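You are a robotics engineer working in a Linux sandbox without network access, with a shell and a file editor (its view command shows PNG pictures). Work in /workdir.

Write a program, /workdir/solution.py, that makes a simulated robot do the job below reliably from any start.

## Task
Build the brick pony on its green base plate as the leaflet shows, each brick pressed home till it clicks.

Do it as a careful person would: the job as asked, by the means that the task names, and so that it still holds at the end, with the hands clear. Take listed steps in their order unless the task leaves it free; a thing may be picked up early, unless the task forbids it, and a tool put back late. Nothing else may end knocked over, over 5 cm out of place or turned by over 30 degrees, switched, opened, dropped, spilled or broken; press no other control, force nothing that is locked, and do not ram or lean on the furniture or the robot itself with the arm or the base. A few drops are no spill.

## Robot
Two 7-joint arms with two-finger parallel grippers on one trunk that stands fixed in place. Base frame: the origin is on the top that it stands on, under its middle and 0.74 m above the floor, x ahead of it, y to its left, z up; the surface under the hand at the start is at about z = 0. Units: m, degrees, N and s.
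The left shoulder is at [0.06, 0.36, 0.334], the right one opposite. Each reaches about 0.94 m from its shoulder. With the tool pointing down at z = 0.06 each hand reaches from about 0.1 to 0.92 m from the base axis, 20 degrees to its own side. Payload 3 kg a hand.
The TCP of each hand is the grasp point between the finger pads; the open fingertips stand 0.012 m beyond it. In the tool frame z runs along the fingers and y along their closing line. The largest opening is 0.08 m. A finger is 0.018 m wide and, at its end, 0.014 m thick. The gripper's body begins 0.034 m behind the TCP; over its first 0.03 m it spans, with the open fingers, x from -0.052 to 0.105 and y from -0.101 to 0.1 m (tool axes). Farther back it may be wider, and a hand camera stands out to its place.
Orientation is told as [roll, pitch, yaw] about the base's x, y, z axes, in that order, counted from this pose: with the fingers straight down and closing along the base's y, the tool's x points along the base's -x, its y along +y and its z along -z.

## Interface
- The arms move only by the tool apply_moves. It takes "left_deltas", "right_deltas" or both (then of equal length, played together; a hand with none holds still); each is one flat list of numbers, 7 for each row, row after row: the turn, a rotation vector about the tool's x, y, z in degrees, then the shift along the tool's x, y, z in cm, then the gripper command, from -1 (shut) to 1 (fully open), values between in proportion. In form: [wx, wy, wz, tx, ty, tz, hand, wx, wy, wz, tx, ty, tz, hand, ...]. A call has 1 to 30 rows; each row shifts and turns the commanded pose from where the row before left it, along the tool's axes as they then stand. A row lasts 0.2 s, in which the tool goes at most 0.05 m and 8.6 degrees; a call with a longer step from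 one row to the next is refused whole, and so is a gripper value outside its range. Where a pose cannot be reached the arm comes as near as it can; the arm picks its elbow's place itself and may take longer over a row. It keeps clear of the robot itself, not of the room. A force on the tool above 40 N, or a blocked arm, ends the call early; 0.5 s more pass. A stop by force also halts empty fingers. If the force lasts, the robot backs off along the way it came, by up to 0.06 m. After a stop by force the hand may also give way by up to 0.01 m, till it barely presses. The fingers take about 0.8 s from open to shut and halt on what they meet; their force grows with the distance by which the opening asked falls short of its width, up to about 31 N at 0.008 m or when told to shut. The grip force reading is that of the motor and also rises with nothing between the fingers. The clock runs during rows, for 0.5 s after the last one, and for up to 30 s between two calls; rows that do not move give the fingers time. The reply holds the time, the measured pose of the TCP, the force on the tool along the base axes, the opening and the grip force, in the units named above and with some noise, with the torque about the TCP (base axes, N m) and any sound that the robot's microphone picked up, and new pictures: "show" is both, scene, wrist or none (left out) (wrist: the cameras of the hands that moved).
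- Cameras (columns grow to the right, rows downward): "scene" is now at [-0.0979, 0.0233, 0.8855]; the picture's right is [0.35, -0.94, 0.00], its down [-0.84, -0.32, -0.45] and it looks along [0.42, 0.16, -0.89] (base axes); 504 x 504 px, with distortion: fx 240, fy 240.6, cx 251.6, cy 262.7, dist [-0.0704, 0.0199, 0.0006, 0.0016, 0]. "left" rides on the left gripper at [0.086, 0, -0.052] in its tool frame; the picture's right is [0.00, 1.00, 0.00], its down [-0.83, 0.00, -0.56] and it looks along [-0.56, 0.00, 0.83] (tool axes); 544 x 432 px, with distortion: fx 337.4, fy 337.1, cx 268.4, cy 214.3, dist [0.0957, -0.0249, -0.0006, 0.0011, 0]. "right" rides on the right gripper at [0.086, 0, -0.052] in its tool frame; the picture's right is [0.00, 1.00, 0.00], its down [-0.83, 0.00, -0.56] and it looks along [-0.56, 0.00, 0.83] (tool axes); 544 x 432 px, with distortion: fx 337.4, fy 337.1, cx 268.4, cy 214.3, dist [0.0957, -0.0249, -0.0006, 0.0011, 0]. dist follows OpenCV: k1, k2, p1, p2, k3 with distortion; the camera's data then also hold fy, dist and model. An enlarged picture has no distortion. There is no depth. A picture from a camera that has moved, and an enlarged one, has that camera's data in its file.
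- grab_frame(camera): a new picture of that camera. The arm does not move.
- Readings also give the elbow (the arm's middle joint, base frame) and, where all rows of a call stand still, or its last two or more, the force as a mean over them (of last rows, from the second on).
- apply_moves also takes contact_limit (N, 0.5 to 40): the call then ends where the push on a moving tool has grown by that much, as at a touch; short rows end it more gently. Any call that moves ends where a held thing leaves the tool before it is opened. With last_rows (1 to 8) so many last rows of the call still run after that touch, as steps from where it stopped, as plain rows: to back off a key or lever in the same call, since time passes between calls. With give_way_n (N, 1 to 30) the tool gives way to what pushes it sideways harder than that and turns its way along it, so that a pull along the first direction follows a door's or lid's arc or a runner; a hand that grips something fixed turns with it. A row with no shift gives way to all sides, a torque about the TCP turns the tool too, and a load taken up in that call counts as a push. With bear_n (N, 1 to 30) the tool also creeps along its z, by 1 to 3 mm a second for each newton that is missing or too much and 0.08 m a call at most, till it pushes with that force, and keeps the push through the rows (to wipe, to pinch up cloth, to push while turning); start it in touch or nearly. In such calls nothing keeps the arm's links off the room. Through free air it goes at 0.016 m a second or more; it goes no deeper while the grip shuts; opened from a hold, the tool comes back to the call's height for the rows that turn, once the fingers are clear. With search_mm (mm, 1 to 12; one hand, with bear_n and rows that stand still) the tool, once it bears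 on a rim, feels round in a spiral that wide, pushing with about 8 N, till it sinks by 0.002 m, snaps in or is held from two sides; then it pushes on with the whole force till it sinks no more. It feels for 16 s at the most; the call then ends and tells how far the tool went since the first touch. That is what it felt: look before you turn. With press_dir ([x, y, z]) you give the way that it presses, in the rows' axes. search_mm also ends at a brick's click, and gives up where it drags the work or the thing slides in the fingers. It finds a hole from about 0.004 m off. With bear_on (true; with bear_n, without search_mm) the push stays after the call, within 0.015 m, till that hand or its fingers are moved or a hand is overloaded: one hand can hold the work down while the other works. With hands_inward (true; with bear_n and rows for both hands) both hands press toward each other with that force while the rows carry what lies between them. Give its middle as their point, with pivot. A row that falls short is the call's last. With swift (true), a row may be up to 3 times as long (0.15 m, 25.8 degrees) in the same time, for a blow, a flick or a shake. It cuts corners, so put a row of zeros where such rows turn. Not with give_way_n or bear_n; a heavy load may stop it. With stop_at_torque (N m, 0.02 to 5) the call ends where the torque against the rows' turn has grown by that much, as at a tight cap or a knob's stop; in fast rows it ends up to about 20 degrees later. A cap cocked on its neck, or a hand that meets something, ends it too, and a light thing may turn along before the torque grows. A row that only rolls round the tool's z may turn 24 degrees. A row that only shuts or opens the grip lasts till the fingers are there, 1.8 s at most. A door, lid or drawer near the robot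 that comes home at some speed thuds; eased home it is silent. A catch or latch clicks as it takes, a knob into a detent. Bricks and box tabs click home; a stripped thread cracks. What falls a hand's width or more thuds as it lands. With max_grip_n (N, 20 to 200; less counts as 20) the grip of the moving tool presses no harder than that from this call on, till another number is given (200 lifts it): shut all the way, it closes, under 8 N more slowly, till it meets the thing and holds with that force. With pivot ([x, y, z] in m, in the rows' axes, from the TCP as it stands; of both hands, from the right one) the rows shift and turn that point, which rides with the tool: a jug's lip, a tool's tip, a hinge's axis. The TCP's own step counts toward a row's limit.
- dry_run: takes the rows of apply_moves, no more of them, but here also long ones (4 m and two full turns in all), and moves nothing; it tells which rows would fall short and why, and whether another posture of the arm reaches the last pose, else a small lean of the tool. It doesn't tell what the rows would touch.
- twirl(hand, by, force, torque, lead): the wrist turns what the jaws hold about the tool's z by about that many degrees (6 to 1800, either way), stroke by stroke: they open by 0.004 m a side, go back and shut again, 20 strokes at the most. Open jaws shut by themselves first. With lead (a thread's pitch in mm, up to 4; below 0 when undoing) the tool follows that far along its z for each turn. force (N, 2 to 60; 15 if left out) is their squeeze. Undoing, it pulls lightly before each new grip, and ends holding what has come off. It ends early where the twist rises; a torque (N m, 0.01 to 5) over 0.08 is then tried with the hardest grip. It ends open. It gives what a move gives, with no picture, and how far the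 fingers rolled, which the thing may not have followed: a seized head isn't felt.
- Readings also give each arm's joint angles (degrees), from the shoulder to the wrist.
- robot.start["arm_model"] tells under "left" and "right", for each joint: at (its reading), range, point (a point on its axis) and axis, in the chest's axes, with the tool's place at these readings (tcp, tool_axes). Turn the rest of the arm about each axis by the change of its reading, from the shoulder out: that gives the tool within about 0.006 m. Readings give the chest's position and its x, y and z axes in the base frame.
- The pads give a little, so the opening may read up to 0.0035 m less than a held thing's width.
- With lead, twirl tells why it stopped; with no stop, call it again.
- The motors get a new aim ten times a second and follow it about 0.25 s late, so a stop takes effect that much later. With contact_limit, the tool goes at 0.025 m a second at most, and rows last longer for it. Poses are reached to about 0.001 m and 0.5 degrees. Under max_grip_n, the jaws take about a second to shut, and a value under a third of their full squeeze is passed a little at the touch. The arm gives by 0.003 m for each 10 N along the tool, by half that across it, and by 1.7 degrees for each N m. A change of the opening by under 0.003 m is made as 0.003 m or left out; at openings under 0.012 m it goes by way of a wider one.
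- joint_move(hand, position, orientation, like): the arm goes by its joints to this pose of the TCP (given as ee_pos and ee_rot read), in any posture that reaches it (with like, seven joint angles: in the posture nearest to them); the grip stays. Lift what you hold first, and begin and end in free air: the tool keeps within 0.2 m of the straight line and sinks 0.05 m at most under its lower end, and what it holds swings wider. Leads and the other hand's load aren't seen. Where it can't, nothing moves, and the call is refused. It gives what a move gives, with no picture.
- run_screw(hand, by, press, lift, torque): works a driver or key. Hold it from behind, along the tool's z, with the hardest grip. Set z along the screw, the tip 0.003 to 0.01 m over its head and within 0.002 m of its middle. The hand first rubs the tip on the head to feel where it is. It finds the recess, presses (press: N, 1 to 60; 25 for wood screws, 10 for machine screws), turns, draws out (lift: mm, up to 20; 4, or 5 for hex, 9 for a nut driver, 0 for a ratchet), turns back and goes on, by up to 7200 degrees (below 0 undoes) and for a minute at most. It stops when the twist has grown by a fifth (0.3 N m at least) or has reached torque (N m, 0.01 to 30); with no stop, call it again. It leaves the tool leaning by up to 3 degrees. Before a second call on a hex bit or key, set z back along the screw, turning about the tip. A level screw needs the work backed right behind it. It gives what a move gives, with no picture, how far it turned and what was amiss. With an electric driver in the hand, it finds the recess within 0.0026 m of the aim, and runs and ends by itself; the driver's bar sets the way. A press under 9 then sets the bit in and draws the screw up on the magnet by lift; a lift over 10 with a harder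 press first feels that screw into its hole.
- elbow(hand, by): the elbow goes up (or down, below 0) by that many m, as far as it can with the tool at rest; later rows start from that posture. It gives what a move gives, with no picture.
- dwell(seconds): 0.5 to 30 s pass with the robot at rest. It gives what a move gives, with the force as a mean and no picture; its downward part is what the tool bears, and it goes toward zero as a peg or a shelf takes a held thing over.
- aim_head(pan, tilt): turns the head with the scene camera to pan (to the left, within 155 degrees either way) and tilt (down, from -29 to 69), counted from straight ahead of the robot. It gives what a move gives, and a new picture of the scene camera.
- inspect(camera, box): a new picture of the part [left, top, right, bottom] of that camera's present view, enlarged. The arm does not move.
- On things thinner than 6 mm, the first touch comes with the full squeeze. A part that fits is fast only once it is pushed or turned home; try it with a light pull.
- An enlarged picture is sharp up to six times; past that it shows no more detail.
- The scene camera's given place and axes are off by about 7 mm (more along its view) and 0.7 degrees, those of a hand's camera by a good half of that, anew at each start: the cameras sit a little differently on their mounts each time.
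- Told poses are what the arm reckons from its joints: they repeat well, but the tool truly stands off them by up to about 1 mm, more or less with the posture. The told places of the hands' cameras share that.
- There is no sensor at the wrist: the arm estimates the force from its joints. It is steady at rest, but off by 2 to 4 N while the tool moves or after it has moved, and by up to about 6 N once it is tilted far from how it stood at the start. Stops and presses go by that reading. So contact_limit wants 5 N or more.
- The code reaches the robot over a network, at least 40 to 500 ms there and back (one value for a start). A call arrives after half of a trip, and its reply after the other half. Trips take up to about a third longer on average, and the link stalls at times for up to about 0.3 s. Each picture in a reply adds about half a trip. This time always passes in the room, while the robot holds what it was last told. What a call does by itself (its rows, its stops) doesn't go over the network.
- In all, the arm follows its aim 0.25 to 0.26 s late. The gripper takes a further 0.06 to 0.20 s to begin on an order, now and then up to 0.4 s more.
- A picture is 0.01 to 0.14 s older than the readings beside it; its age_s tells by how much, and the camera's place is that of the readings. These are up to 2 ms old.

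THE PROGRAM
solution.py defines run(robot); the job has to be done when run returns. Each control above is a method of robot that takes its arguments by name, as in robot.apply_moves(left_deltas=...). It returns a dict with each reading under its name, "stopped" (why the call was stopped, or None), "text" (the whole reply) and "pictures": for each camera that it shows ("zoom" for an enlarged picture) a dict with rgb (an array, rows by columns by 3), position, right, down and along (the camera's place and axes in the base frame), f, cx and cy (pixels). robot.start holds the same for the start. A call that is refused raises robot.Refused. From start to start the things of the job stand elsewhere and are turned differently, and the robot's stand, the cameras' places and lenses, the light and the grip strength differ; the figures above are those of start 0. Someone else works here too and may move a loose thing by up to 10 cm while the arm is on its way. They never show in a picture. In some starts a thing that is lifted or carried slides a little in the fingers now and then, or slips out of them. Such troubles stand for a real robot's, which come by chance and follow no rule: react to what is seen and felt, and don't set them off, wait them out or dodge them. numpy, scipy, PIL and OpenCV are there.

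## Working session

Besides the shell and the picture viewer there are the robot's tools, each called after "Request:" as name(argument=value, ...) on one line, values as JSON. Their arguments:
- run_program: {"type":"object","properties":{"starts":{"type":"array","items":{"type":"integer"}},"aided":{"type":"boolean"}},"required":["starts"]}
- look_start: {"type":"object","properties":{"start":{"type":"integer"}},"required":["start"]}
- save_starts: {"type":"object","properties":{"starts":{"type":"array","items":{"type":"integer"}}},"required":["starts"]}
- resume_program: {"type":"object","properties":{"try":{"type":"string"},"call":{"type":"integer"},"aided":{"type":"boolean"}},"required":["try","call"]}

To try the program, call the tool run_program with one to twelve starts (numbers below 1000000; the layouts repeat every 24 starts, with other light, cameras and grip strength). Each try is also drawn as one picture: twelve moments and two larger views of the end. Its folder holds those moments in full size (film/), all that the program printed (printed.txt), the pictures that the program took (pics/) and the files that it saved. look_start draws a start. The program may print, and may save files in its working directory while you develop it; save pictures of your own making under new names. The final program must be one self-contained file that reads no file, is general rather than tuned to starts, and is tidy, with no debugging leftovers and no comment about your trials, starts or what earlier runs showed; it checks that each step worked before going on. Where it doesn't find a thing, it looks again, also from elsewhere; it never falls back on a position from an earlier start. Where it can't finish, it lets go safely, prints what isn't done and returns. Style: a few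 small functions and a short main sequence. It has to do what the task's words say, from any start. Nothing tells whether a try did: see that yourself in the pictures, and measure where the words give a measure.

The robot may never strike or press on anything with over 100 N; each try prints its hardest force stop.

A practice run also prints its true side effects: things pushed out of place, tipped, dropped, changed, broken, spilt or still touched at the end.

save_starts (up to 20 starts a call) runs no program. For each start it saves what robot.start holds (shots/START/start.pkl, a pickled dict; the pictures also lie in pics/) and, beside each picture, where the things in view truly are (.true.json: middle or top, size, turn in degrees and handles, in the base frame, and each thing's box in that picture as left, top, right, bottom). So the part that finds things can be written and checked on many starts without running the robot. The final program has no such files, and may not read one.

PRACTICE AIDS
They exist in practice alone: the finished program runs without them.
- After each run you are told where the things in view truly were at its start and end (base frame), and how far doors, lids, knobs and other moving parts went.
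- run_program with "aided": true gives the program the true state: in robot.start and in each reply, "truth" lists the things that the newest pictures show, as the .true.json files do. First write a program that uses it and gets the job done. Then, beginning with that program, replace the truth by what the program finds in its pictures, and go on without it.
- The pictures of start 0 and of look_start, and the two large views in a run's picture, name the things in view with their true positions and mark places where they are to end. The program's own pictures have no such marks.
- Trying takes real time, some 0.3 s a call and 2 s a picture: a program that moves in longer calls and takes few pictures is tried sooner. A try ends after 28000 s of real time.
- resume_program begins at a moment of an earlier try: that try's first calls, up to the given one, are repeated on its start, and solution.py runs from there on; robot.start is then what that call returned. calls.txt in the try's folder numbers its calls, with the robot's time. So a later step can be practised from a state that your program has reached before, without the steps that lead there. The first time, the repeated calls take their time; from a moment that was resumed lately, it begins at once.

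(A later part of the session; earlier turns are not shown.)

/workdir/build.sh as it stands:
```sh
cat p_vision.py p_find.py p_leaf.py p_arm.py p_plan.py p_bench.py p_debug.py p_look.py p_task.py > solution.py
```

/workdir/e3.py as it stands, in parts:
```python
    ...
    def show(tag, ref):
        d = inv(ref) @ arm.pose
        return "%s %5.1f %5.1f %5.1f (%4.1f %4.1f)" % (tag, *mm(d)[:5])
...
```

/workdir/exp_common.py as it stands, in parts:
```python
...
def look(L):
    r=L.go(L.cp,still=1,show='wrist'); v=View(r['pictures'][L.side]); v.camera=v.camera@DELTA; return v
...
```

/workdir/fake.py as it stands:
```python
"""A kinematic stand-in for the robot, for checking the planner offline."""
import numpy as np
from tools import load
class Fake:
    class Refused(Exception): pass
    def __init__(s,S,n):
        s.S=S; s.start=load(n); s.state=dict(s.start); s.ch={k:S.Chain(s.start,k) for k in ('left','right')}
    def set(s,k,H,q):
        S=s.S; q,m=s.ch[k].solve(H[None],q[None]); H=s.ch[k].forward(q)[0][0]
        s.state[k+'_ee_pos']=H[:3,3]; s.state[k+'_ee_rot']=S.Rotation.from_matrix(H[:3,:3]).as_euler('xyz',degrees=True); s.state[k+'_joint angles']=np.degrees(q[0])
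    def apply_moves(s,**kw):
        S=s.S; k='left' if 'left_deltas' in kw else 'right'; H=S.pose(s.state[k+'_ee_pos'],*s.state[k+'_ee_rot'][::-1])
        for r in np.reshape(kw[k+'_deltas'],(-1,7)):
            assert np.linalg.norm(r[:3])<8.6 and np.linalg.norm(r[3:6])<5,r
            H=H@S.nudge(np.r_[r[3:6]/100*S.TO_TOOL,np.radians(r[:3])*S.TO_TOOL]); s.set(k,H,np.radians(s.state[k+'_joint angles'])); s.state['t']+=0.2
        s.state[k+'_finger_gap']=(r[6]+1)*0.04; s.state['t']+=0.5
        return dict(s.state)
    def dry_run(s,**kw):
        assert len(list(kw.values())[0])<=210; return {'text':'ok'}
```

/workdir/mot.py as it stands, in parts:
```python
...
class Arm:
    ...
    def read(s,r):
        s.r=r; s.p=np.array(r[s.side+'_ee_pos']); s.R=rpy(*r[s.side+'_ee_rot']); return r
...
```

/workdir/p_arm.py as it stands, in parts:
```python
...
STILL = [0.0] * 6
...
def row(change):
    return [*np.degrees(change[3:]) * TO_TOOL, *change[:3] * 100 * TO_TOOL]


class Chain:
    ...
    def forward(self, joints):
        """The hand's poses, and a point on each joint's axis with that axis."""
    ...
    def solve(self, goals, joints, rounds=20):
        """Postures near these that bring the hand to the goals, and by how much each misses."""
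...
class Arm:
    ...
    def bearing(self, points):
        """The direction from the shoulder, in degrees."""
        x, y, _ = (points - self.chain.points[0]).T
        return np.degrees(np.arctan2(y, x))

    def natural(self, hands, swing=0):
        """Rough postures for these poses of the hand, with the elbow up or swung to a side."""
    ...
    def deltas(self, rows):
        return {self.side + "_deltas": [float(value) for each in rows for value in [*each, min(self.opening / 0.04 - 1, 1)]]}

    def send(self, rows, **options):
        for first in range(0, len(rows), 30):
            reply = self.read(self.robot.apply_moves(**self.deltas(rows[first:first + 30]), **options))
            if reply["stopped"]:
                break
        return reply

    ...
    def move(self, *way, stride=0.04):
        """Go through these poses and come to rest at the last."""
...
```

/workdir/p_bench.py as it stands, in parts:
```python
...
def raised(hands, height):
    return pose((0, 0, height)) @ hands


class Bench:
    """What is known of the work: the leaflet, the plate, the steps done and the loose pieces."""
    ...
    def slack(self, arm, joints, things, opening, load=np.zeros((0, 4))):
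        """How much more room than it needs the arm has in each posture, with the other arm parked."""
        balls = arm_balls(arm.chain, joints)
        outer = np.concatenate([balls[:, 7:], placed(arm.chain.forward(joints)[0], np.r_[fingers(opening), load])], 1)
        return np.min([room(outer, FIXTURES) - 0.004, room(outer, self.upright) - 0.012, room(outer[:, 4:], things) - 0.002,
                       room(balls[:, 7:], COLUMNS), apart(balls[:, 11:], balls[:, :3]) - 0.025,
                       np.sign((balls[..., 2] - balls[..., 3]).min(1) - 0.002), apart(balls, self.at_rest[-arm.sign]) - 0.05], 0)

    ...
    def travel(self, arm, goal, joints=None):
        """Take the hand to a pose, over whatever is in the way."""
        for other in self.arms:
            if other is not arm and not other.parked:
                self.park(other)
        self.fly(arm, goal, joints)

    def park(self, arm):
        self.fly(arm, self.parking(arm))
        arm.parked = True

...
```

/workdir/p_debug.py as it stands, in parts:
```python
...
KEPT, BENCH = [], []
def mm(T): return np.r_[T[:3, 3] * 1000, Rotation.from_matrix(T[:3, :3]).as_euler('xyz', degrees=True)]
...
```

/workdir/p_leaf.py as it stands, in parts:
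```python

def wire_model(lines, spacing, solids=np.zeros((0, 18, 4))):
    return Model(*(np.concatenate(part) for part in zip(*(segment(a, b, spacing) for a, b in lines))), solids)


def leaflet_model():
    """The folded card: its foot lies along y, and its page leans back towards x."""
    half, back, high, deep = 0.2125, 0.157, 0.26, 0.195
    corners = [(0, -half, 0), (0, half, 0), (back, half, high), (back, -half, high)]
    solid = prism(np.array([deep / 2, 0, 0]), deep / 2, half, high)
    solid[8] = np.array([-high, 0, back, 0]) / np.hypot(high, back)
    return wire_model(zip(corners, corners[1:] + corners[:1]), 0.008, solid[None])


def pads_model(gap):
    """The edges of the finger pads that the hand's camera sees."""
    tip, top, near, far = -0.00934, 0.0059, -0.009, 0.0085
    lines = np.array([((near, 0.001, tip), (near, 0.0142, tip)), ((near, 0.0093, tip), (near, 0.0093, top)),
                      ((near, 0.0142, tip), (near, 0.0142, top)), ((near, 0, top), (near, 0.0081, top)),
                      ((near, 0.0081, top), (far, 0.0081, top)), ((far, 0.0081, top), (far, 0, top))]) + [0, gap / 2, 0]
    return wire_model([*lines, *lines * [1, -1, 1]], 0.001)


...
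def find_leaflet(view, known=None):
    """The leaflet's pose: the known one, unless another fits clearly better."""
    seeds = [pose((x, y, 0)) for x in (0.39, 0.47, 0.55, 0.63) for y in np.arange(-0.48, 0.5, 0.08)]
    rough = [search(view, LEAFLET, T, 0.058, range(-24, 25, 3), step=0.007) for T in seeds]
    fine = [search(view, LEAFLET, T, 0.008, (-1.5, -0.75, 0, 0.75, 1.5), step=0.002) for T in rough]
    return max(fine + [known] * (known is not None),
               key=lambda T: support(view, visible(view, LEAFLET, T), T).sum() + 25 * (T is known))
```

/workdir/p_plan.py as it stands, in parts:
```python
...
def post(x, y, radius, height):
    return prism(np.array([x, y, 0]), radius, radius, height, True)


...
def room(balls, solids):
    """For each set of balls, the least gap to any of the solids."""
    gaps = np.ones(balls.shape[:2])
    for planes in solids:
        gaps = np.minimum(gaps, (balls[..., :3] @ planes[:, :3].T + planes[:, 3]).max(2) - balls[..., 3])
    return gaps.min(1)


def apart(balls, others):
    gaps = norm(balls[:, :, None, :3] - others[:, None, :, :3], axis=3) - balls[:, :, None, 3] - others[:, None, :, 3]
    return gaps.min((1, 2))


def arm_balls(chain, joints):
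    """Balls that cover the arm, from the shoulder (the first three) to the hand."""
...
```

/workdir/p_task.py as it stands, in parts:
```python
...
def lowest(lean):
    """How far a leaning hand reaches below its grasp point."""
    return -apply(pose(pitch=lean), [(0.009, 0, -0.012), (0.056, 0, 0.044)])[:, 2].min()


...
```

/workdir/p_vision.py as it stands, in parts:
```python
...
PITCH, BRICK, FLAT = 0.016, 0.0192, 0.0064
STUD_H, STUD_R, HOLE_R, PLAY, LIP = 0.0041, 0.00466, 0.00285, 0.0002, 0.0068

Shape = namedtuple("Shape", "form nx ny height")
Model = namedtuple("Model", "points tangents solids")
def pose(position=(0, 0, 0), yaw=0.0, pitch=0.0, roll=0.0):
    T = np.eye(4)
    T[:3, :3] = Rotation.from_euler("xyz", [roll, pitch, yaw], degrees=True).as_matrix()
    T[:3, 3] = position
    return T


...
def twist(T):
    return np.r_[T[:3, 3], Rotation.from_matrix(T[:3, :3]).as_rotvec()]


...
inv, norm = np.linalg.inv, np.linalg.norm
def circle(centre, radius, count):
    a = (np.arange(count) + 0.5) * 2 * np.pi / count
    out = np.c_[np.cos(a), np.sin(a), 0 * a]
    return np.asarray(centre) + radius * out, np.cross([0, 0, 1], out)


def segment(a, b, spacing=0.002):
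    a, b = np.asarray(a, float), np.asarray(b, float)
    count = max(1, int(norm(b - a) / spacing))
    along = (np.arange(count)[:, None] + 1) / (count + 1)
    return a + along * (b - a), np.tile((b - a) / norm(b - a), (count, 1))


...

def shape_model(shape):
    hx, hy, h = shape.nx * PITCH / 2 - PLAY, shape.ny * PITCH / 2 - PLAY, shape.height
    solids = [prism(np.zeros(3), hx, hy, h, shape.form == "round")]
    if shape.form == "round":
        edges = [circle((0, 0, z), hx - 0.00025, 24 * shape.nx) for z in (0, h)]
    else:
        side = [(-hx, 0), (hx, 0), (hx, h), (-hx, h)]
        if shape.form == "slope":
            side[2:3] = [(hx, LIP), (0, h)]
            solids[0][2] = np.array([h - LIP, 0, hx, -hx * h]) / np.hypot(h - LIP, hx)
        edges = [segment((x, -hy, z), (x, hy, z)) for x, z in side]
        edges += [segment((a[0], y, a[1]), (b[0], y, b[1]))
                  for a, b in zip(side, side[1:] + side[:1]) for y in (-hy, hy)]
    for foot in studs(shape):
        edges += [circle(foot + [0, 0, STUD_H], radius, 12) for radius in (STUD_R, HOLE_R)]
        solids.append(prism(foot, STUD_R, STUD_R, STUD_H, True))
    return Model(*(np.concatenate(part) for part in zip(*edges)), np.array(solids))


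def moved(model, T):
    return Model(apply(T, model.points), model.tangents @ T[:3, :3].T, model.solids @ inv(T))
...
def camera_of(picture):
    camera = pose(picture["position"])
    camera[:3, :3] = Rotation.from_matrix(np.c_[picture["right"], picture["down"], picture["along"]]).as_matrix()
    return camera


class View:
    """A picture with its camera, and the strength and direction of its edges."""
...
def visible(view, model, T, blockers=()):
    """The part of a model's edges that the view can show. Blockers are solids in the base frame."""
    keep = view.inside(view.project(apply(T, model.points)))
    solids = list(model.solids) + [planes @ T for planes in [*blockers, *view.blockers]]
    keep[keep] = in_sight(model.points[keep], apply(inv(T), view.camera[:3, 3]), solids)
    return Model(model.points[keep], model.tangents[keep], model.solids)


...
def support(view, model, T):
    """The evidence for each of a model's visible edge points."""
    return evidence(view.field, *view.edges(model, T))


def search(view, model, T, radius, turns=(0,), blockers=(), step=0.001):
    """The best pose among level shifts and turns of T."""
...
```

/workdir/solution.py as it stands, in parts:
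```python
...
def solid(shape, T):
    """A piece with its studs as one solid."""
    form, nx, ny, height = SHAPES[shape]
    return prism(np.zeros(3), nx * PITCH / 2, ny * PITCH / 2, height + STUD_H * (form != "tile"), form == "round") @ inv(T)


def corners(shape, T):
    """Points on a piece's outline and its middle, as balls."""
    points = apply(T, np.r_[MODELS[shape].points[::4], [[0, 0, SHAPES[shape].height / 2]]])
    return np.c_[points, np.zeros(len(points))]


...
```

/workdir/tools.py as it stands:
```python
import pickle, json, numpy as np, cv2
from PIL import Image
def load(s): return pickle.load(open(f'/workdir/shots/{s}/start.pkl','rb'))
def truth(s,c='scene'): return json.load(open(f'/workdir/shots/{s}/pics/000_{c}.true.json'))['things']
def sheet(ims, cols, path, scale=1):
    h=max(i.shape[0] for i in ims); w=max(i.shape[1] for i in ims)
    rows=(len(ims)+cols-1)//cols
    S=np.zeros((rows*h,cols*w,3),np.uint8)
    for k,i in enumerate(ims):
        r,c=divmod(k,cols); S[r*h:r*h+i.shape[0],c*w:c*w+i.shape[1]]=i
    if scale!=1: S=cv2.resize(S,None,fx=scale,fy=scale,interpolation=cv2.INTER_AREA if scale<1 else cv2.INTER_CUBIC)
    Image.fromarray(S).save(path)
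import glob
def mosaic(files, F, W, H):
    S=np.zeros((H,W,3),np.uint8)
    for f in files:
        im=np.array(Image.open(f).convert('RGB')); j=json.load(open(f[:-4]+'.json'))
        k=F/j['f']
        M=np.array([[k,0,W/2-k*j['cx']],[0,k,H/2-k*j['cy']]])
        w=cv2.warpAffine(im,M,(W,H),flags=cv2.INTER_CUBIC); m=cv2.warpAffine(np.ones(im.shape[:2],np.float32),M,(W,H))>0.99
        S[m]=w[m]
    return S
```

View /workdir/v/show.png

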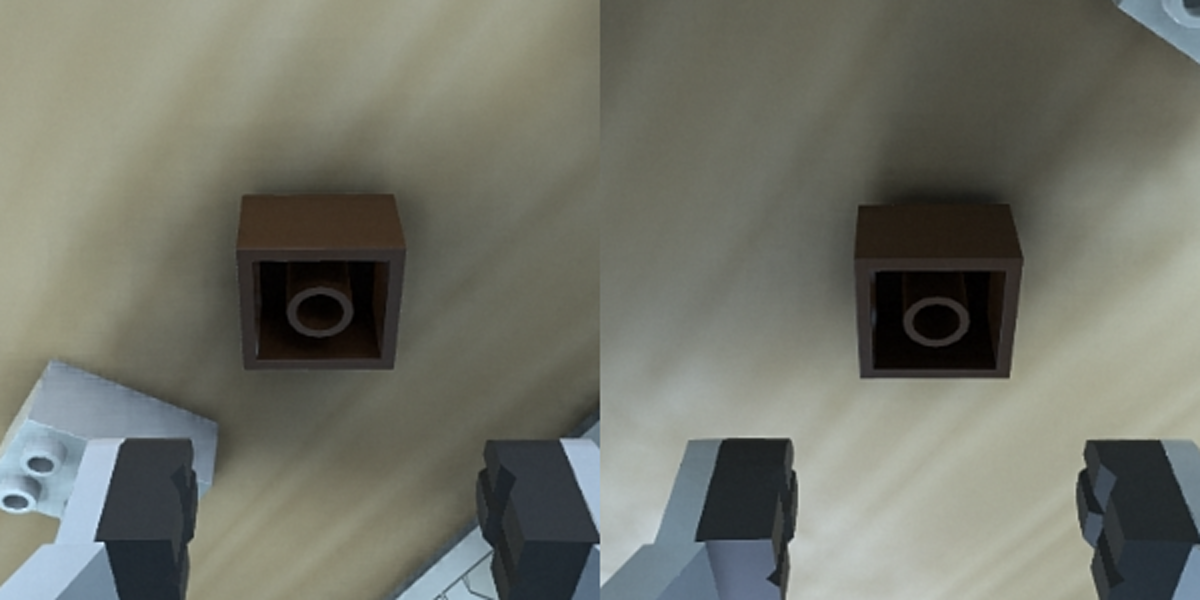

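```bash
cd /workdir && mkdir -p old20 && cp p_*.py old20/ && cat > e4.py <<'E'

def run(robot):
    import pickle
    bench = Bench(robot); BENCH.append(bench); bench.leaflet = pose((2, 0, 0))
    rng = np.random.default_rng(1); out = []
    for arm in bench.arms:
        H0 = pose((0.36, arm.sign * 0.08, 0.25), -arm.sign * 40)
        bench.travel(arm, H0)
        n = 0
        while n < 230:
            p = np.array([rng.uniform(-0.06, 0.26), arm.sign * rng.uniform(-0.4, 0.42), rng.choice([0.025, 0.07, rng.uniform(0.07, 0.3)])])
            H = pose(p, arm.bearing(p) + rng.uniform(-150, 150), rng.choice([0, 0, 15, 28, 40, 54, -28]))
            seed = arm.natural(H[None]); q, miss = arm.chain.solve(H[None], seed)
            if miss[0] > 0.001 or not (abs(q - seed)[0, [2, 4, 6]] < 1.1).all() or q[0, 3] < 0.75: continue
            s = bench.slack(arm, q, [], 0.04)[0]
            if not -0.05 < s < 0.02: continue
            route = np.linspace(arm.joints, q[0], 23)[1:]
            hands = arm.chain.forward(route)[0]
            lift = np.maximum(0, 0.03 - hands[:, 2, 3]); hands[:, 2, 3] += lift
            rows = [row(twist(inv(a) @ b)) for a, b in zip([arm.pose] + list(hands), hands)]
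            text = robot.dry_run(**arm.deltas(rows))["text"]
            out.append((arm.side, arm.joints, hands, route, text)); n += 1
        bench.park(arm)
    pickle.dump((robot.start["arm_model"], [a.joints for a in bench.arms], out), open("out.pkl", "wb"))
    arm = bench.arms[0]
    for lean, gap in ((0, 0.04), (15, 0.04), (28, 0.04), (-28, 0.04), (-34, 0.04), (46, 0.04), (56, 0.04), (64, 0.04), (72, 0.04), (0, 0.0)):
        H = pose((0.36, 0.0, 0.075), -50, lean); arm.opening = gap
        try:
            bench.travel(arm, H)
            r = arm.send(arm.rows([raised(H, -0.075)], 0.004) + [STILL], contact_limit=6)
            arm.read(robot.dwell(seconds=0.5))
            print("touch", lean, gap, mm(arm.pose), arm.force, "model", lowest(lean), r["stopped"])
            arm.look()
            arm.move(H)
        except Trouble as t: print(lean, t)
    print("." * 600)
E
python - <<'E'
import pickle,numpy as np,sys
sys.path.insert(0,'/workdir')
L=pickle.load(open('/workdir/layouts.pkl','rb'))
for s in range(24):
    d=min(np.linalg.norm(p[2][:2,3]-c)-(0.09 if p[1]=='base' else 0) for p in L[s] for c in ([0.36,0],[0.41,-0.06],[0.31,0.06],[0.45,-0.11],[.27,.11]))
    print(s,round(d,3),end='; ')
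E
```

```text
0 0.027; 1 -0.067; 2 -0.042; 3 -0.047; 4 0.02; 5 0.015; 6 -0.043; 7 0.025; 8 0.036; 9 0.013; 10 0.019; 11 0.008; 12 0.06; 13 -0.088; 14 0.025; 15 0.017; 16 0.015; 17 0.011; 18 0.038; 19 0.004; 20 -0.021; 21 0.041; 22 -0.047; 23 -0.027; 
```

```bash
cd /workdir && cat p_vision.py p_find.py p_leaf.py p_arm.py p_plan.py p_bench.py p_debug.py p_look.py p_task.py e4.py > solution.py && python -c "import solution"
```

```text
(no output)
```

Request:
run_program(starts=[12])

```text
start 12: the program ran to its end; ended at 414 s after 545 calls; force stops 1, the hardest at 40 N; side effects: none; picture: runs/021_start12/film.png
truly, at the start (base frame, m): green base plate middle [0.214, 0.325, 0.005], turned -100.0 degrees; orange round brick middle [0.168, 0.11, 0.012], turned -65.0 degrees; red round brick middle [0.366, 0.166, 0.012], turned -22.0 degrees; brown two-by-two brick middle [0.312, 0.346, 0.012], turned 21.0 degrees; brown two-by-two brick middle [0.329, 0.405, 0.012], turned 95.0 degrees; white two-by-two brick middle [0.332, -0.17, 0.012], turned 56.0 degrees; white two-by-two brick middle [0.171, -0.018, 0.012], turned 10.0 degrees; white two-by-six brick middle [0.095, -0.184, 0.012], turned 84.0 degrees; white two-by-three brick middle [0.43, 0.338, 0.012], turned -62.0 degrees; blue two-by-two brick middle [0.276, 0.202, 0.012], turned -72.0 degrees; pink two-by-two sloped brick middle [0.479, 0.44, 0.012], turned 122.0 degrees; yellow two-by-two building tile middle [0.112, -0.06, 0.003], turned -40.0 degrees; white two-by-two brick middle [0.349, 0.483, 0.012], turned -45.0 degrees; white two-by-three brick middle [0.356, 0.583, 0.012], turned -142.0 degrees; pink two-by-two sloped brick middle [0.286, 0.566, 0.012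], turned 166.0 degrees; white one-by-two brick middle [0.269, 0.615, 0.012], turned -177.0 degrees
truly, at the end (base frame, m): green base plate middle [0.214, 0.325, 0.005], turned -100.0 degrees; orange round brick middle [0.168, 0.11, 0.012], turned -65.0 degrees; red round brick middle [0.366, 0.166, 0.012], turned -22.0 degrees; brown two-by-two brick middle [0.312, 0.346, 0.012], turned 21.0 degrees; brown two-by-two brick middle [0.329, 0.405, 0.012], turned 95.0 degrees; white two-by-two brick middle [0.332, -0.17, 0.012], turned 56.0 degrees; white two-by-two brick middle [0.171, -0.018, 0.012], turned 10.0 degrees; white two-by-six brick middle [0.095, -0.184, 0.012], turned 84.0 degrees; white two-by-three brick middle [0.43, 0.338, 0.012], turned -62.0 degrees; blue two-by-two brick middle [0.276, 0.202, 0.012], turned -72.0 degrees; white two-by-two brick middle [0.272, 0.46, 0.012], turned 33.0 degrees; pink two-by-two sloped brick middle [0.479, 0.44, 0.012], turned 122.0 degrees; yellow two-by-two building tile middle [0.112, -0.06, 0.003], turned -40.0 degrees; white two-by-two brick middle [0.349, 0.483, 0.012], turned -45.0 degrees; white two-by-three brick middle [0.356, 0.583, 0.012], turned -142.0 degrees; white two-by-two sloped brick middle [0.277, 0.007, 0.012], turned -54.0 degrees
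8555829 stopped in row 17 (left hand): the force on the tool changed by as much as was asked; the commanded pose now lies on the row's line, as far along as the tool got
[6 364] told ["stopped in row 16 (left hand): the force on the tool changed by as much as was asked; the commanded pose now lies on the row's line, as far along as the tool got"]
touch 56 0.04 [360.5   0.2  17.4   0.2  56.1 -49.7] [ 3.02 -0.97  2.8 ] model 0.02182161631036948 stopped in row 16 (left hand): the force on the tool changed by as much as was asked; the commanded pose now lies on the row's line, as far along as the tool got
[7 379] told ["stopped in row 14 (left hand): the force on the tool changed by as much as was asked; the commanded pose now lies on the row's line, as far along as the tool got"]
touch 64 0.04 [359.7  -0.5  26.2   0.1  63.7 -49.8] [0.85 0.01 4.51] model 0.03104413613403394 stopped in row 14 (left hand): the force on the tool changed by as much as was asked; the commanded pose now lies on the row's line, as far along as the tool got
[8 392] told ["stopped in row 12 (left hand): the force on the tool changed by as much as was asked; the commanded pose now lies on the row's line, as far along as the tool got"]
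touch 72 0.04 [360.   -0.8  34.9   0.2  72.  -49.8] [1.43 0.49 4.3 ] model 0.03966241716003092 stopped in row 12 (left hand): the force on the tool changed by as much as was asked; the commanded pose now lies on the row's line, as far along as the tool got
[9 410] told ['stopped in row 18 (left hand): the force on the tool passed its limit at 40 N (the readings are from after the stop); the commanded pose is now the measured one']
touch 0 0.0 [359.8   0.3  12.2  -0.2  -0.1 -50.1] [0.92 3.25 1.95] model 0.012 stopped in row 18 (left hand): the force on the tool passed its limit at 40 N (the readings are from after the stop); the commanded pose is now the measured one
........................................................................................................................................................................................................................................................................................................................................................................................................................................................................................................................................................................................................................
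```

```bash
cd /workdir && grep "^touch" runs/021_start12/printed.txt | cut -c1-110; cat > t29.py <<'E'
import pickle, numpy as np, re, solution as S, collections
from fake import Fake
b=S.Bench(Fake(S,12)); b.leaflet=S.pose((2,0,0))
model,js,out=pickle.load(open('runs/021_start12/out.pkl','rb'))
print(collections.Counter(re.search(r'\(row \d+: ([^;]*)',t).group(1) if 'fall short' in t else 'ok' for *_,t in out))
D=[]
for side,q0,hands,route,t in out:
    arm=b.arms[side=='right']; m=re.search(r'\(row (\d+): ([^;]*)',t)
    q=[];c=q0[None]
    for H in hands: c=arm.chain.solve(H[None],c,6)[0]; q.append(c[0])
    D.append((side,np.array(q),route,hands,int(m.group(1))-1 if m else None,m.group(2) if m else 'ok'))
pickle.dump(D,open('oracle.pkl','wb'))
E
export OMP_NUM_THREADS=1; python t29.py
```

```text
touch 0 0.04 [360.5  -0.2  12.    0.1  -0.2 -50.2] [-0.21  0.81  2.77] model 0.012 stopped in row 18 (left han
touch 15 0.04 [359.8   0.9  13.9  -0.1  14.9 -49.9] [1.48 2.37 2.35] model 0.013920481321391506 stopped in row
touch 28 0.04 [360.4  -0.   14.6  -0.1  27.7 -49.9] [ 1.14 -1.7   3.57] model 0.014820615179380141 stopped in 
touch -28 0.04 [360.2  -0.1  15.    0.2 -27.9 -50.1] [-0.82  1.09  1.92] model 0.006370127049234107 None
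touch -34 0.04 [359.6  -0.5  15.9   0.1 -33.7 -50.4] [-0.76 -0.58  2.06] model 0.004915714739423778 stopped in
touch 46 0.04 [359.3   0.2  14.5   0.1  46.2 -49.9] [-0.46  1.3   5.13] model 0.014809958648555829 stopped in 
touch 56 0.04 [360.5   0.2  17.4   0.2  56.1 -49.7] [ 3.02 -0.97  2.8 ] model 0.02182161631036948 stopped in r
touch 64 0.04 [359.7  -0.5  26.2   0.1  63.7 -49.8] [0.85 0.01 4.51] model 0.03104413613403394 stopped in row 
touch 72 0.04 [360.   -0.8  34.9   0.2  72.  -49.8] [1.43 0.49 4.3 ] model 0.03966241716003092 stopped in row 
touch 0 0.0 [359.8   0.3  12.2  -0.2  -0.1 -50.1] [0.92 3.25 1.95] model 0.012 stopped in row 18 (left hand): 
Counter({'ok': 195, "the arm would meet the robot's body": 183, 'the arm would meet the other arm': 82})
```

```bash
cd /workdir && cat > t30.py <<'E'
import pickle, numpy as np, re, solution as S, collections
from fake import Fake
np.set_printoptions(precision=3,suppress=True,linewidth=200)
b=S.Bench(Fake(S,12)); b.leaflet=S.pose((2,0,0))
D=pickle.load(open('oracle.pkl','rb'))
def feats(arm,q):
    balls=S.arm_balls(arm.chain,q)
    own=[S.post(0.06,arm.sign*0.36,0.0,0.39)]; oth=[S.post(0.06,-arm.sign*0.36,0.0,0.39)]
    return np.c_[S.room(balls[:,7:],[S.post(0,0,0,1.0)]),S.room(balls[:,7:],own),S.room(balls[:,7:],oth),S.apart(balls[:,11:],balls[:,:3]),S.apart(balls,b.at_rest[-arm.sign]),S.apart(balls[:,14:],balls[:,5:7])]
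ok=[];bad=collections.defaultdict(list)
for side,q,route,hands,k,why in D:
    arm=b.arms[side=='right']; F=feats(arm,q)
    ok+=list(F[:k]) if k is not None else list(F)
    if k is not None: bad[why].append((F[k],F[k-1],S.mm(hands[k])))
ok=np.array(ok); print('post own other ownsh otherarm upper')
for p in (0,0.2,1,3): print('ok pct',p,np.percentile(ok,p,axis=0))
for why,l in bad.items():
    print(why); F=np.array([x[0] for x in l])
    thr=np.array([0.05,0.1,0.1,0.025,0.05,0.0]); c=(F-thr).argmin(1)
    for j in range(6):
        if (c==j).any(): print(' ',j,(c==j).sum(),np.percentile(F[c==j,j],[0,25,50,75,90,97,100]))
    for x in l:
        if (x[0]-thr).min()>0.004: print('   ',x[0],x[2].round(0))
E
export OMP_NUM_THREADS=1; python t30.py
```

```text
post own other ownsh otherarm upper
ok pct 0 [-0.049  0.072  0.07   0.024 -0.005  0.103]
ok pct 0.2 [-0.033  0.101  0.099  0.063  0.028  0.145]
ok pct 1 [-0.016  0.114  0.113  0.091  0.046  0.205]
ok pct 3 [0.001 0.127 0.133 0.121 0.064 0.247]
the arm would meet the other arm
  0 6 [-0.009  0.041  0.047  0.053  0.059  0.062  0.064]
  2 3 [0.062 0.071 0.08  0.091 0.098 0.101 0.102]
  4 73 [0.007 0.025 0.039 0.046 0.056 0.062 0.063]
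    [0.072 0.294 0.119 0.314 0.056 0.417] [ 117. -198.   57.   -2.   -0.  -83.]
    [0.083 0.284 0.135 0.313 0.062 0.367] [119. -95.  70.  -0.  28. -78.]
    [0.075 0.256 0.149 0.285 0.063 0.341] [ 94. -74. 116.  -6.  32. -77.]
    [0.075 0.193 0.134 0.269 0.056 0.389] [ 174. -154.  191.   -3.    2.  -31.]
    [0.064 0.24  0.161 0.277 0.075 0.336] [ 160.  -53.  125.   -5.   32. -109.]
    [0.079 0.251 0.144 0.294 0.056 0.358] [ 176.  -81.  130.   -4.   30. -115.]
    [0.078 0.25  0.108 0.298 0.057 0.418] [ 135. -192.  138.   -5.    1.  -62.]
    [0.113 0.201 0.149 0.305 0.062 0.363] [ 147. -123.  218.   -5.   23.  -53.]
    [0.088 0.231 0.148 0.288 0.06  0.391] [ 255. -120.  182.    5.   34. -138.]
    [0.087 0.254 0.145 0.32  0.057 0.381] [223.  92. 118.  -5.  33. 115.]
    [0.065 0.26  0.134 0.304 0.058 0.333] [ 85.  56. 113.   2.  42.  74.]
the arm would meet the robot's body
  0 136 [-0.039 -0.017 -0.005  0.005  0.024  0.04   0.06 ]
  1 4 [0.085 0.087 0.091 0.098 0.104 0.106 0.108]
  2 40 [0.068 0.087 0.092 0.098 0.102 0.111 0.118]
  4 3 [0.027 0.032 0.037 0.044 0.048 0.05  0.05 ]
    [0.228 0.366 0.118 0.44  0.077 0.44 ] [ 207. -358.   30.    0.   54.   49.]
    [0.134 0.3   0.111 0.294 0.093 0.404] [  97. -218.   81.   -6.   52.   20.]
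    [0.056 0.204 0.316 0.144 0.262 0.306] [ 66.  69.  46.  -9.  47. -25.]
    [0.154 0.108 0.458 0.109 0.37  0.239] [110. 235.  30.  -2.  52. -32.]
    [0.083 0.307 0.106 0.333 0.104 0.375] [ 163. -257.   59.   -2.  -26.  -90.]
    [0.06  0.321 0.11  0.262 0.126 0.356] [  75. -214.   39.  -18.   45.   20.]
    [0.19  0.34  0.108 0.393 0.088 0.448] [132. 250.  30.   0.  54. -19.]
```

```bash
cd /workdir
cat t27.py t28.py | head -90; python - <<'E'
import re
s=open('p_vision.py').read()
s=s.replace('''STUD_H, STUD_R, HOLE_R, PLAY, LIP = 0.0041, 0.00466, 0.00285, 0.0002, 0.0068
''','''STUD_H, STUD_R, HOLE_R, PLAY, LIP, RIM = 0.0041, 0.00466, 0.00285, 0.0002, 0.0068, 0.0032
''')
s=s.replace('''def shape_model(shape):
''','''def model_of(edges, solids=np.zeros((0, 18, 4))):
    return Model(*(np.concatenate(part) for part in zip(*edges)), np.array(solids))


def polygon(corners, spacing=0.002):
    return [segment(a, b, spacing) for a, b in zip(corners, corners[1:] + corners[:1])]


def shape_model(shape):
''')
s=s.replace('''        edges = [segment((x, -hy, z), (x, hy, z)) for x, z in side]
        edges += [segment((a[0], y, a[1]), (b[0], y, b[1]))
                  for a, b in zip(side, side[1:] + side[:1]) for y in (-hy, hy)]
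''','''        edges = [segment((x, -hy, z), (x, hy, z)) for x, z in side]
        edges += [edge for y in (-hy, hy) for edge in polygon([(x, y, z) for x, z in side])]
''')
s=s.replace('''    return Model(*(np.concatenate(part) for part in zip(*edges)), np.array(solids))


def moved(''','''    return model_of(edges, solids)


def underside(shape):
    """The edges of the walls and tubes in a piece's open bottom."""
    hx, hy = shape.nx * PITCH / 2 - RIM, shape.ny * PITCH / 2 - RIM
    walls = polygon([(-hx, -hy, 0), (hx, -hy, 0), (hx, hy, 0), (-hx, hy, 0)])
    tubes = [circle(((i - shape.nx / 2) * PITCH, 0, 0), radius, 16) for i in range(1, shape.nx) for radius in (0.0048, 0.0065)]
    return model_of(tubes + ([circle((0, 0, 0), hx, 16 * shape.nx)] if shape.form == "round" else walls))


def moved(''')
open('p_vision.py','w').write(s)
s=open('p_leaf.py').read()
s=s.replace('''def wire_model(lines, spacing, solids=np.zeros((0, 18, 4))):
    return Model(*(np.concatenate(part) for part in zip(*(segment(a, b, spacing) for a, b in lines))), solids)


''','')
s=s.replace('''    return wire_model(zip(corners, corners[1:] + corners[:1]), 0.008, solid[None])''','''    return model_of(polygon(corners, 0.008), [solid])''')
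s=s.replace('''    return wire_model([*lines, *lines * [1, -1, 1]], 0.001)''','''    return model_of([segment(a, b, 0.001) for a, b in (*lines, *lines * [1, -1, 1])])''')
open('p_leaf.py','w').write(s)
E
head -5 p_leaf.py; cat > t31.py <<'E'
import solution as S, pickle, numpy as np, glob, re
for run in ('020_start0','020_start3','020_start17'):
    first=True
    for f in sorted(glob.glob(f'runs/{run}/k*.pkl')):
        d=pickle.load(open(f,'rb'))
        if 'pose' in d or d['leaflet'] is None: continue
        p=d['picture']; un=dict(p,rgb=S.cv2.morphologyEx(p['rgb'],S.cv2.MORPH_CLOSE,np.ones((5,5))))
        v=S.View(un,S.camera_of(p)); T=S.find_leaflet(v); sup=S.support(v,S.visible(v,S.LEAFLET,T),T)
        print(run,f[-7:-4],S.mm(T)[[0,1,5]],'%.2f %.0f'%(sup.mean(),sup.sum()))
E
sh build.sh; export OMP_NUM_THREADS=1; time python t31.py | awk '{printf "%s | ", $0; if (NR%3==0) print ""}' | sed 's/020_start//g'
```

```text
# offline survey on stored survey pictures: pad calibration + plate finding + detection
from dbg import *
import sys,time,json
from fake import Fake
np.set_printoptions(formatter={'float':lambda x:'%5.1f'%x},linewidth=200)
S.log=lambda *a: print('   ',*a) if a[0]=='plate seen' else None
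for s in map(int,sys.argv[1:]):
    out=survey(s); b=S.Bench(Fake(S,s)); t=time.time(); print(s)
    for arm,rs in zip(b.arms,(out[2:7],out[7:12])):
        views=[]
        for r in rs:
            p=pic(r); arm.pose=S.camera_of(p)@S.inv(arm.camera); arm.robot.grab_frame=lambda camera:{'pictures':{camera:p}}; S.keep=lambda *a:None
            views.append(arm.look())
        S.calibrate(arm,views)
        for v in views: S.note(b,v)
    tr=[x for x in json.load(open(f'shots/{s}/pics/000_scene.true.json'))['things'] if 'base' in x['name']]
    print('  plate',b.plate is not None and S.mm(b.plate)[[0,1,5]],[(x['centre'],x['yaw']) for x in tr],'loose',len(b.loose),dict(S.missing(b)),'%.0fs'%(time.time()-t),flush=True)
from dbg import *
import sys,time,json
from fake import Fake
np.set_printoptions(formatter={'float':lambda x:'%5.1f'%x},linewidth=200)
S.log=lambda *a:None
ims=[]
for s in map(int,sys.argv[1:]):
    out=survey(s); b=S.Bench(Fake(S,s)); allv=[]
    for arm,rs in zip(b.arms,(out[2:7],out[7:12])):
        views=[]
        for r in rs:
            p=pic(r); arm.pose=S.camera_of(p)@S.inv(arm.camera); arm.robot.grab_frame=lambda camera:{'pictures':{camera:p}}; S.keep=lambda *a:None
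            views.append(arm.look())
        S.calibrate(arm,views); allv+=views
        for v in views: S.note(b,v)
    tr=[x for x in json.load(open(f'shots/{s}/pics/000_scene.true.json'))['things'] if 'base' not in x['name']]
    def crop(c,txt):
        c=np.array(c); vs=sorted(allv,key=lambda v:S.norm(v.project(c[None])[0]-[272,190]))[:2]
        for v in vs:
            at=v.project(c[None])[0]; x,y=int(np.clip(at[0]-45,0,454)),int(np.clip(at[1]-45,0,342))
            im=draw(v,[(at[None],(255,0,0))],3,(x,y,x+90,y+90)).copy(); cv2.putText(im,txt,(2,12),0,0.42,(255,255,0),1); ims.append(im)
    for x in tr:
        near=[p for p in b.loose if S.norm(p.pose[:2,3]-x['centre'][:2])<0.012 and p.colour in x['name']]
        if not near: print(s,'missed',x['name'],x['centre']); crop(x['centre'],'%d miss %s'%(s,x['name'][:22]))
    extra=S.Counter((p.colour,p.shape) for p in b.loose)-S.Counter((q.colour,q.shape) for q in S.STEPS)
    for k in extra:
        p=min((p for p in b.loose if (p.colour,p.shape)==k),key=lambda p:p.score); print(s,'extra',k,p.pose[:2,3]*1000,p.score); crop(p.pose[:3,3],'%d extra %s %s'%(s,*k))
sheet(ims,6,'v/show.png')


def leaflet_model():
    """The folded card: its foot lies along y, and its page leans back towards x."""
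    half, back, high, deep = 0.2125, 0.157, 0.26, 0.195
0 034 [510.   224.    -3.75] 0.72 129 | 0 039 [511. 224.  -3.] 0.91 164 | 0 044 [510. 223.  -3.] 0.77 139 | 
0 046 [513.   226.    -3.75] 0.50 90 | 0 051 [510. 224.  -3.] 0.62 111 | 0 053 [512. 224.  -3.] 0.42 75 | 
0 059 [505. 224.  -3.] 0.46 82 | 0 064 [512. 224.  -3.] 0.65 117 | 0 069 [509. 224.  -3.] 0.56 101 | 
0 074 [511. 224.  -3.] 0.61 110 | 0 079 [511. 224.  -3.] 0.81 146 | 0 084 [510. 222.  -3.] 0.85 152 | 
0 089 [508. 224.  -3.] 0.55 99 | 0 095 [512. 224.  -3.] 0.72 130 | 0 097 [362. -85.  -6.] 0.32 58 | 
0 099 [510. 224.  -3.] 0.66 118 | 0 105 [510.   224.    -3.75] 0.49 89 | 0 110 [505.   226.    -3.75] 0.52 93 | 
0 112 [508.   224.    -3.75] 0.58 105 | 0 117 [509. 226.  -3.] 0.50 90 | 0 122 [360.   267.   -18.75] 0.37 66 | 
0 127 [504. 222.  -3.] 0.49 88 | 0 129 [ 359.  -276.     1.5] 0.32 57 | 0 131 [512. 226.  -3.] 0.43 77 | 
0 135 [499.    99.    -3.75] 0.40 73 | 0 140 [506. 226.  -3.] 0.47 85 | 0 145 [507. 222.  -3.] 0.49 88 | 
0 151 [503.  193.   -1.5] 0.50 90 | 3 025 [507.  110.    1.5] 0.63 113 | 3 030 [508.  111.    1.5] 0.39 70 | 
3 035 [509.   112.     0.75] 0.45 81 | 3 040 [508.  15.   0.] 0.40 73 | 3 042 [510.   113.     0.75] 0.56 102 | 
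3 047 [510.  109.    1.5] 0.40 72 | 3 052 [512.   17.    1.5] 0.43 77 | 3 054 [508. 115.   0.] 0.65 116 | 
3 059 [509.  111.    1.5] 0.86 154 | 3 064 [508.   113.     0.75] 0.80 144 | 3 067 [509.  111.    1.5] 0.67 120 | 
3 069 [511.   113.     0.75] 0.54 97 | 3 074 [508.  18.   0.] 0.45 81 | 3 079 [509.  18.   0.] 0.44 79 | 
3 081 [ 348.   -299.      0.75] 0.45 81 | 3 086 [509.  111.    1.5] 0.41 75 | 3 091 [510.   14.    1.5] 0.36 64 | 
3 097 [510.     7.     0.75] 0.40 71 | 3 100 [ 343. -264.   -6.] 0.36 65 | 3 104 [510.   115.     0.75] 0.42 76 | 
3 108 [508.   113.     0.75] 0.42 75 | 17 014 [ 520.  -232.     1.5] 0.61 109 | 17 019 [ 522.   -230.      0.75] 0.68 122 | 
17 024 [ 519.   -228.      0.75] 0.59 106 | 17 029 [ 521.   -230.      0.75] 0.57 103 | 17 034 [ 522.   -230.      0.75] 0.68 122 | 
17 039 [ 517. -226.    0.] 0.51 92 | 17 044 [ 519.   -228.      0.75] 0.72 130 | 17 046 [364.   185.    -3.75] 0.46 83 | 
17 051 [ 519.   -230.      0.75] 0.62 111 | 17 057 [ 519.  -232.     1.5] 0.50 91 | 17 059 [ 519.   -228.      0.75] 0.44 80 | 
17 064 [ 519.  -232.     1.5] 0.64 116 | 17 066 [ 521. -228.    0.] 0.77 138 | 17 071 [ 522.   -230.      0.75] 0.71 128 | 
17 076 [ 521. -226.    0.] 0.38 69 | 17 078 [ 519.   -229.      2.25] 0.46 83 | 17 084 [ 519.   -230.      0.75] 0.55 98 | 
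17 086 [ 520.   -228.      0.75] 0.73 132 | 17 091 [ 521.   -230.      0.75] 0.67 121 | 17 096 [ 520.   -228.      0.75] 0.65 117 | 
17 101 [ 517. -226.    0.] 0.69 124 | 17 106 [ 517. -226.    0.] 0.68 123 | 17 108 [ 519.   -228.      0.75] 0.84 151 | 
17 113 [ 520.   -230.      0.75] 0.68 123 | 17 115 [ 519.  -229.     1.5] 0.54 97 | 17 122 [ 523.   -228.      0.75] 0.58 104 | 
17 140 [ 519.   -228.      0.75] 0.98 177 | 17 153 [ 519.   -228.      0.75] 0.98 177 | 
real	2m16.242s
user	2m11.234s
sys	0m0.531s
```

```bash
cd /workdir && ls runs/019_start0/film; python - <<'E'
import glob,numpy as np
from PIL import Image
from tools import sheet
ims=[]
for r in sorted(glob.glob('runs/019_*')):
    f=sorted(glob.glob(r+'/film/*.png')); print(r,len(f))
    ims.append([np.array(Image.open(x).convert('RGB').resize((270,210))) for x in (f[0],f[11])])
sheet([i[0] for i in ims]+[i[1] for i in ims],6,'v/show.png')
E
```

```text
runs/019_start0 0ls: cannot access 'runs/019_start0/film': No such file or directory
Traceback (most recent call last):
  File "<stdin>", line 7, in <module>
IndexError: list index out of range
```

View /workdir/v/show.png

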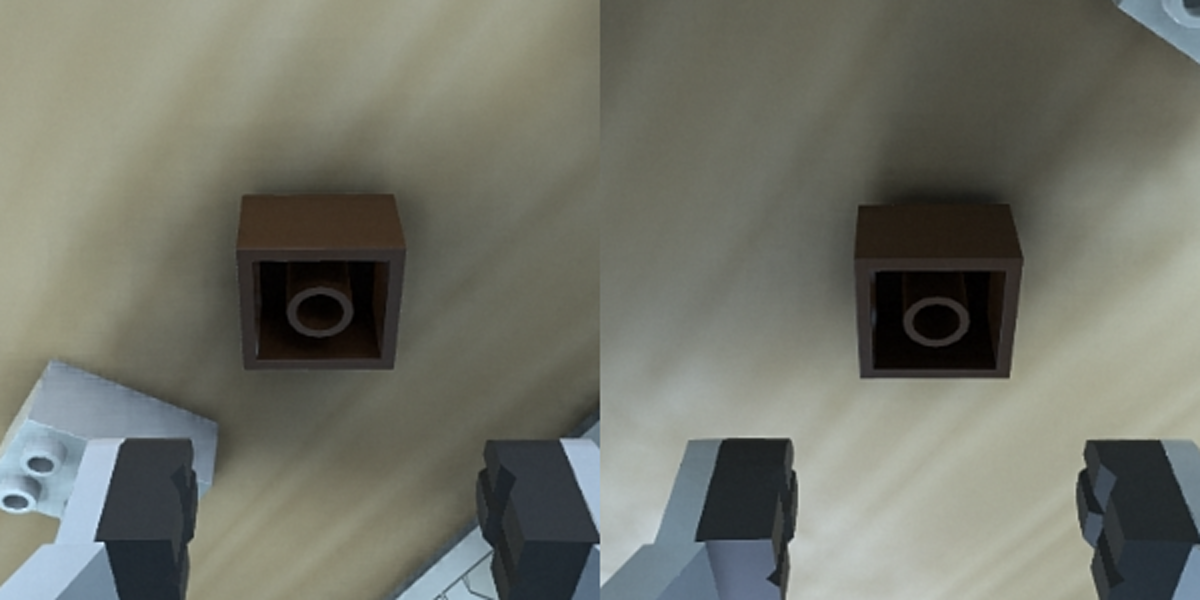

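```bash
cd /workdir && ls runs/019_start0 | head -5; python - <<'E'
import glob,numpy as np
from PIL import Image
from tools import sheet
ims=[]
for r in sorted(glob.glob('runs/019_*')):
    im=Image.open(r+'/film.png').convert('RGB'); print(r,im.size); ims.append(im)
ims[0].resize((ims[0].width//3,ims[0].height//3)).save('v/show.png')
E
df -h /workdir | tail -1; du -sh runs
```

```text
calls.txt
film.png
k001.pkl
k002.pkl
k003.pkl
runs/019_start0 (1280, 1000)
runs/019_start12 (1280, 1000)
runs/019_start17 (1280, 1000)
runs/019_start19 (1280, 1000)
runs/019_start22 (1280, 1000)
runs/019_start3 (1280, 1000)
/dev/vda        252G  2.8G   79G   4% /
1.3G	runs
```

View /workdir/v/show.png

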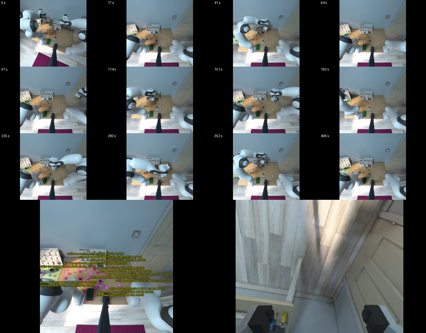

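```bash
cd /workdir && python - <<'E'
import glob,numpy as np
from PIL import Image
from tools import sheet
A=[];B=[]
for r in sorted(glob.glob('runs/019_*')):
    im=np.array(Image.open(r+'/film.png').convert('RGB'))
    A.append(im[40:160,320+70:320+250]); B.append(im[440:560,960+70:960+250])
sheet(A+B,6,'v/show.png',1.5)
E
```

```text
(no output)
```

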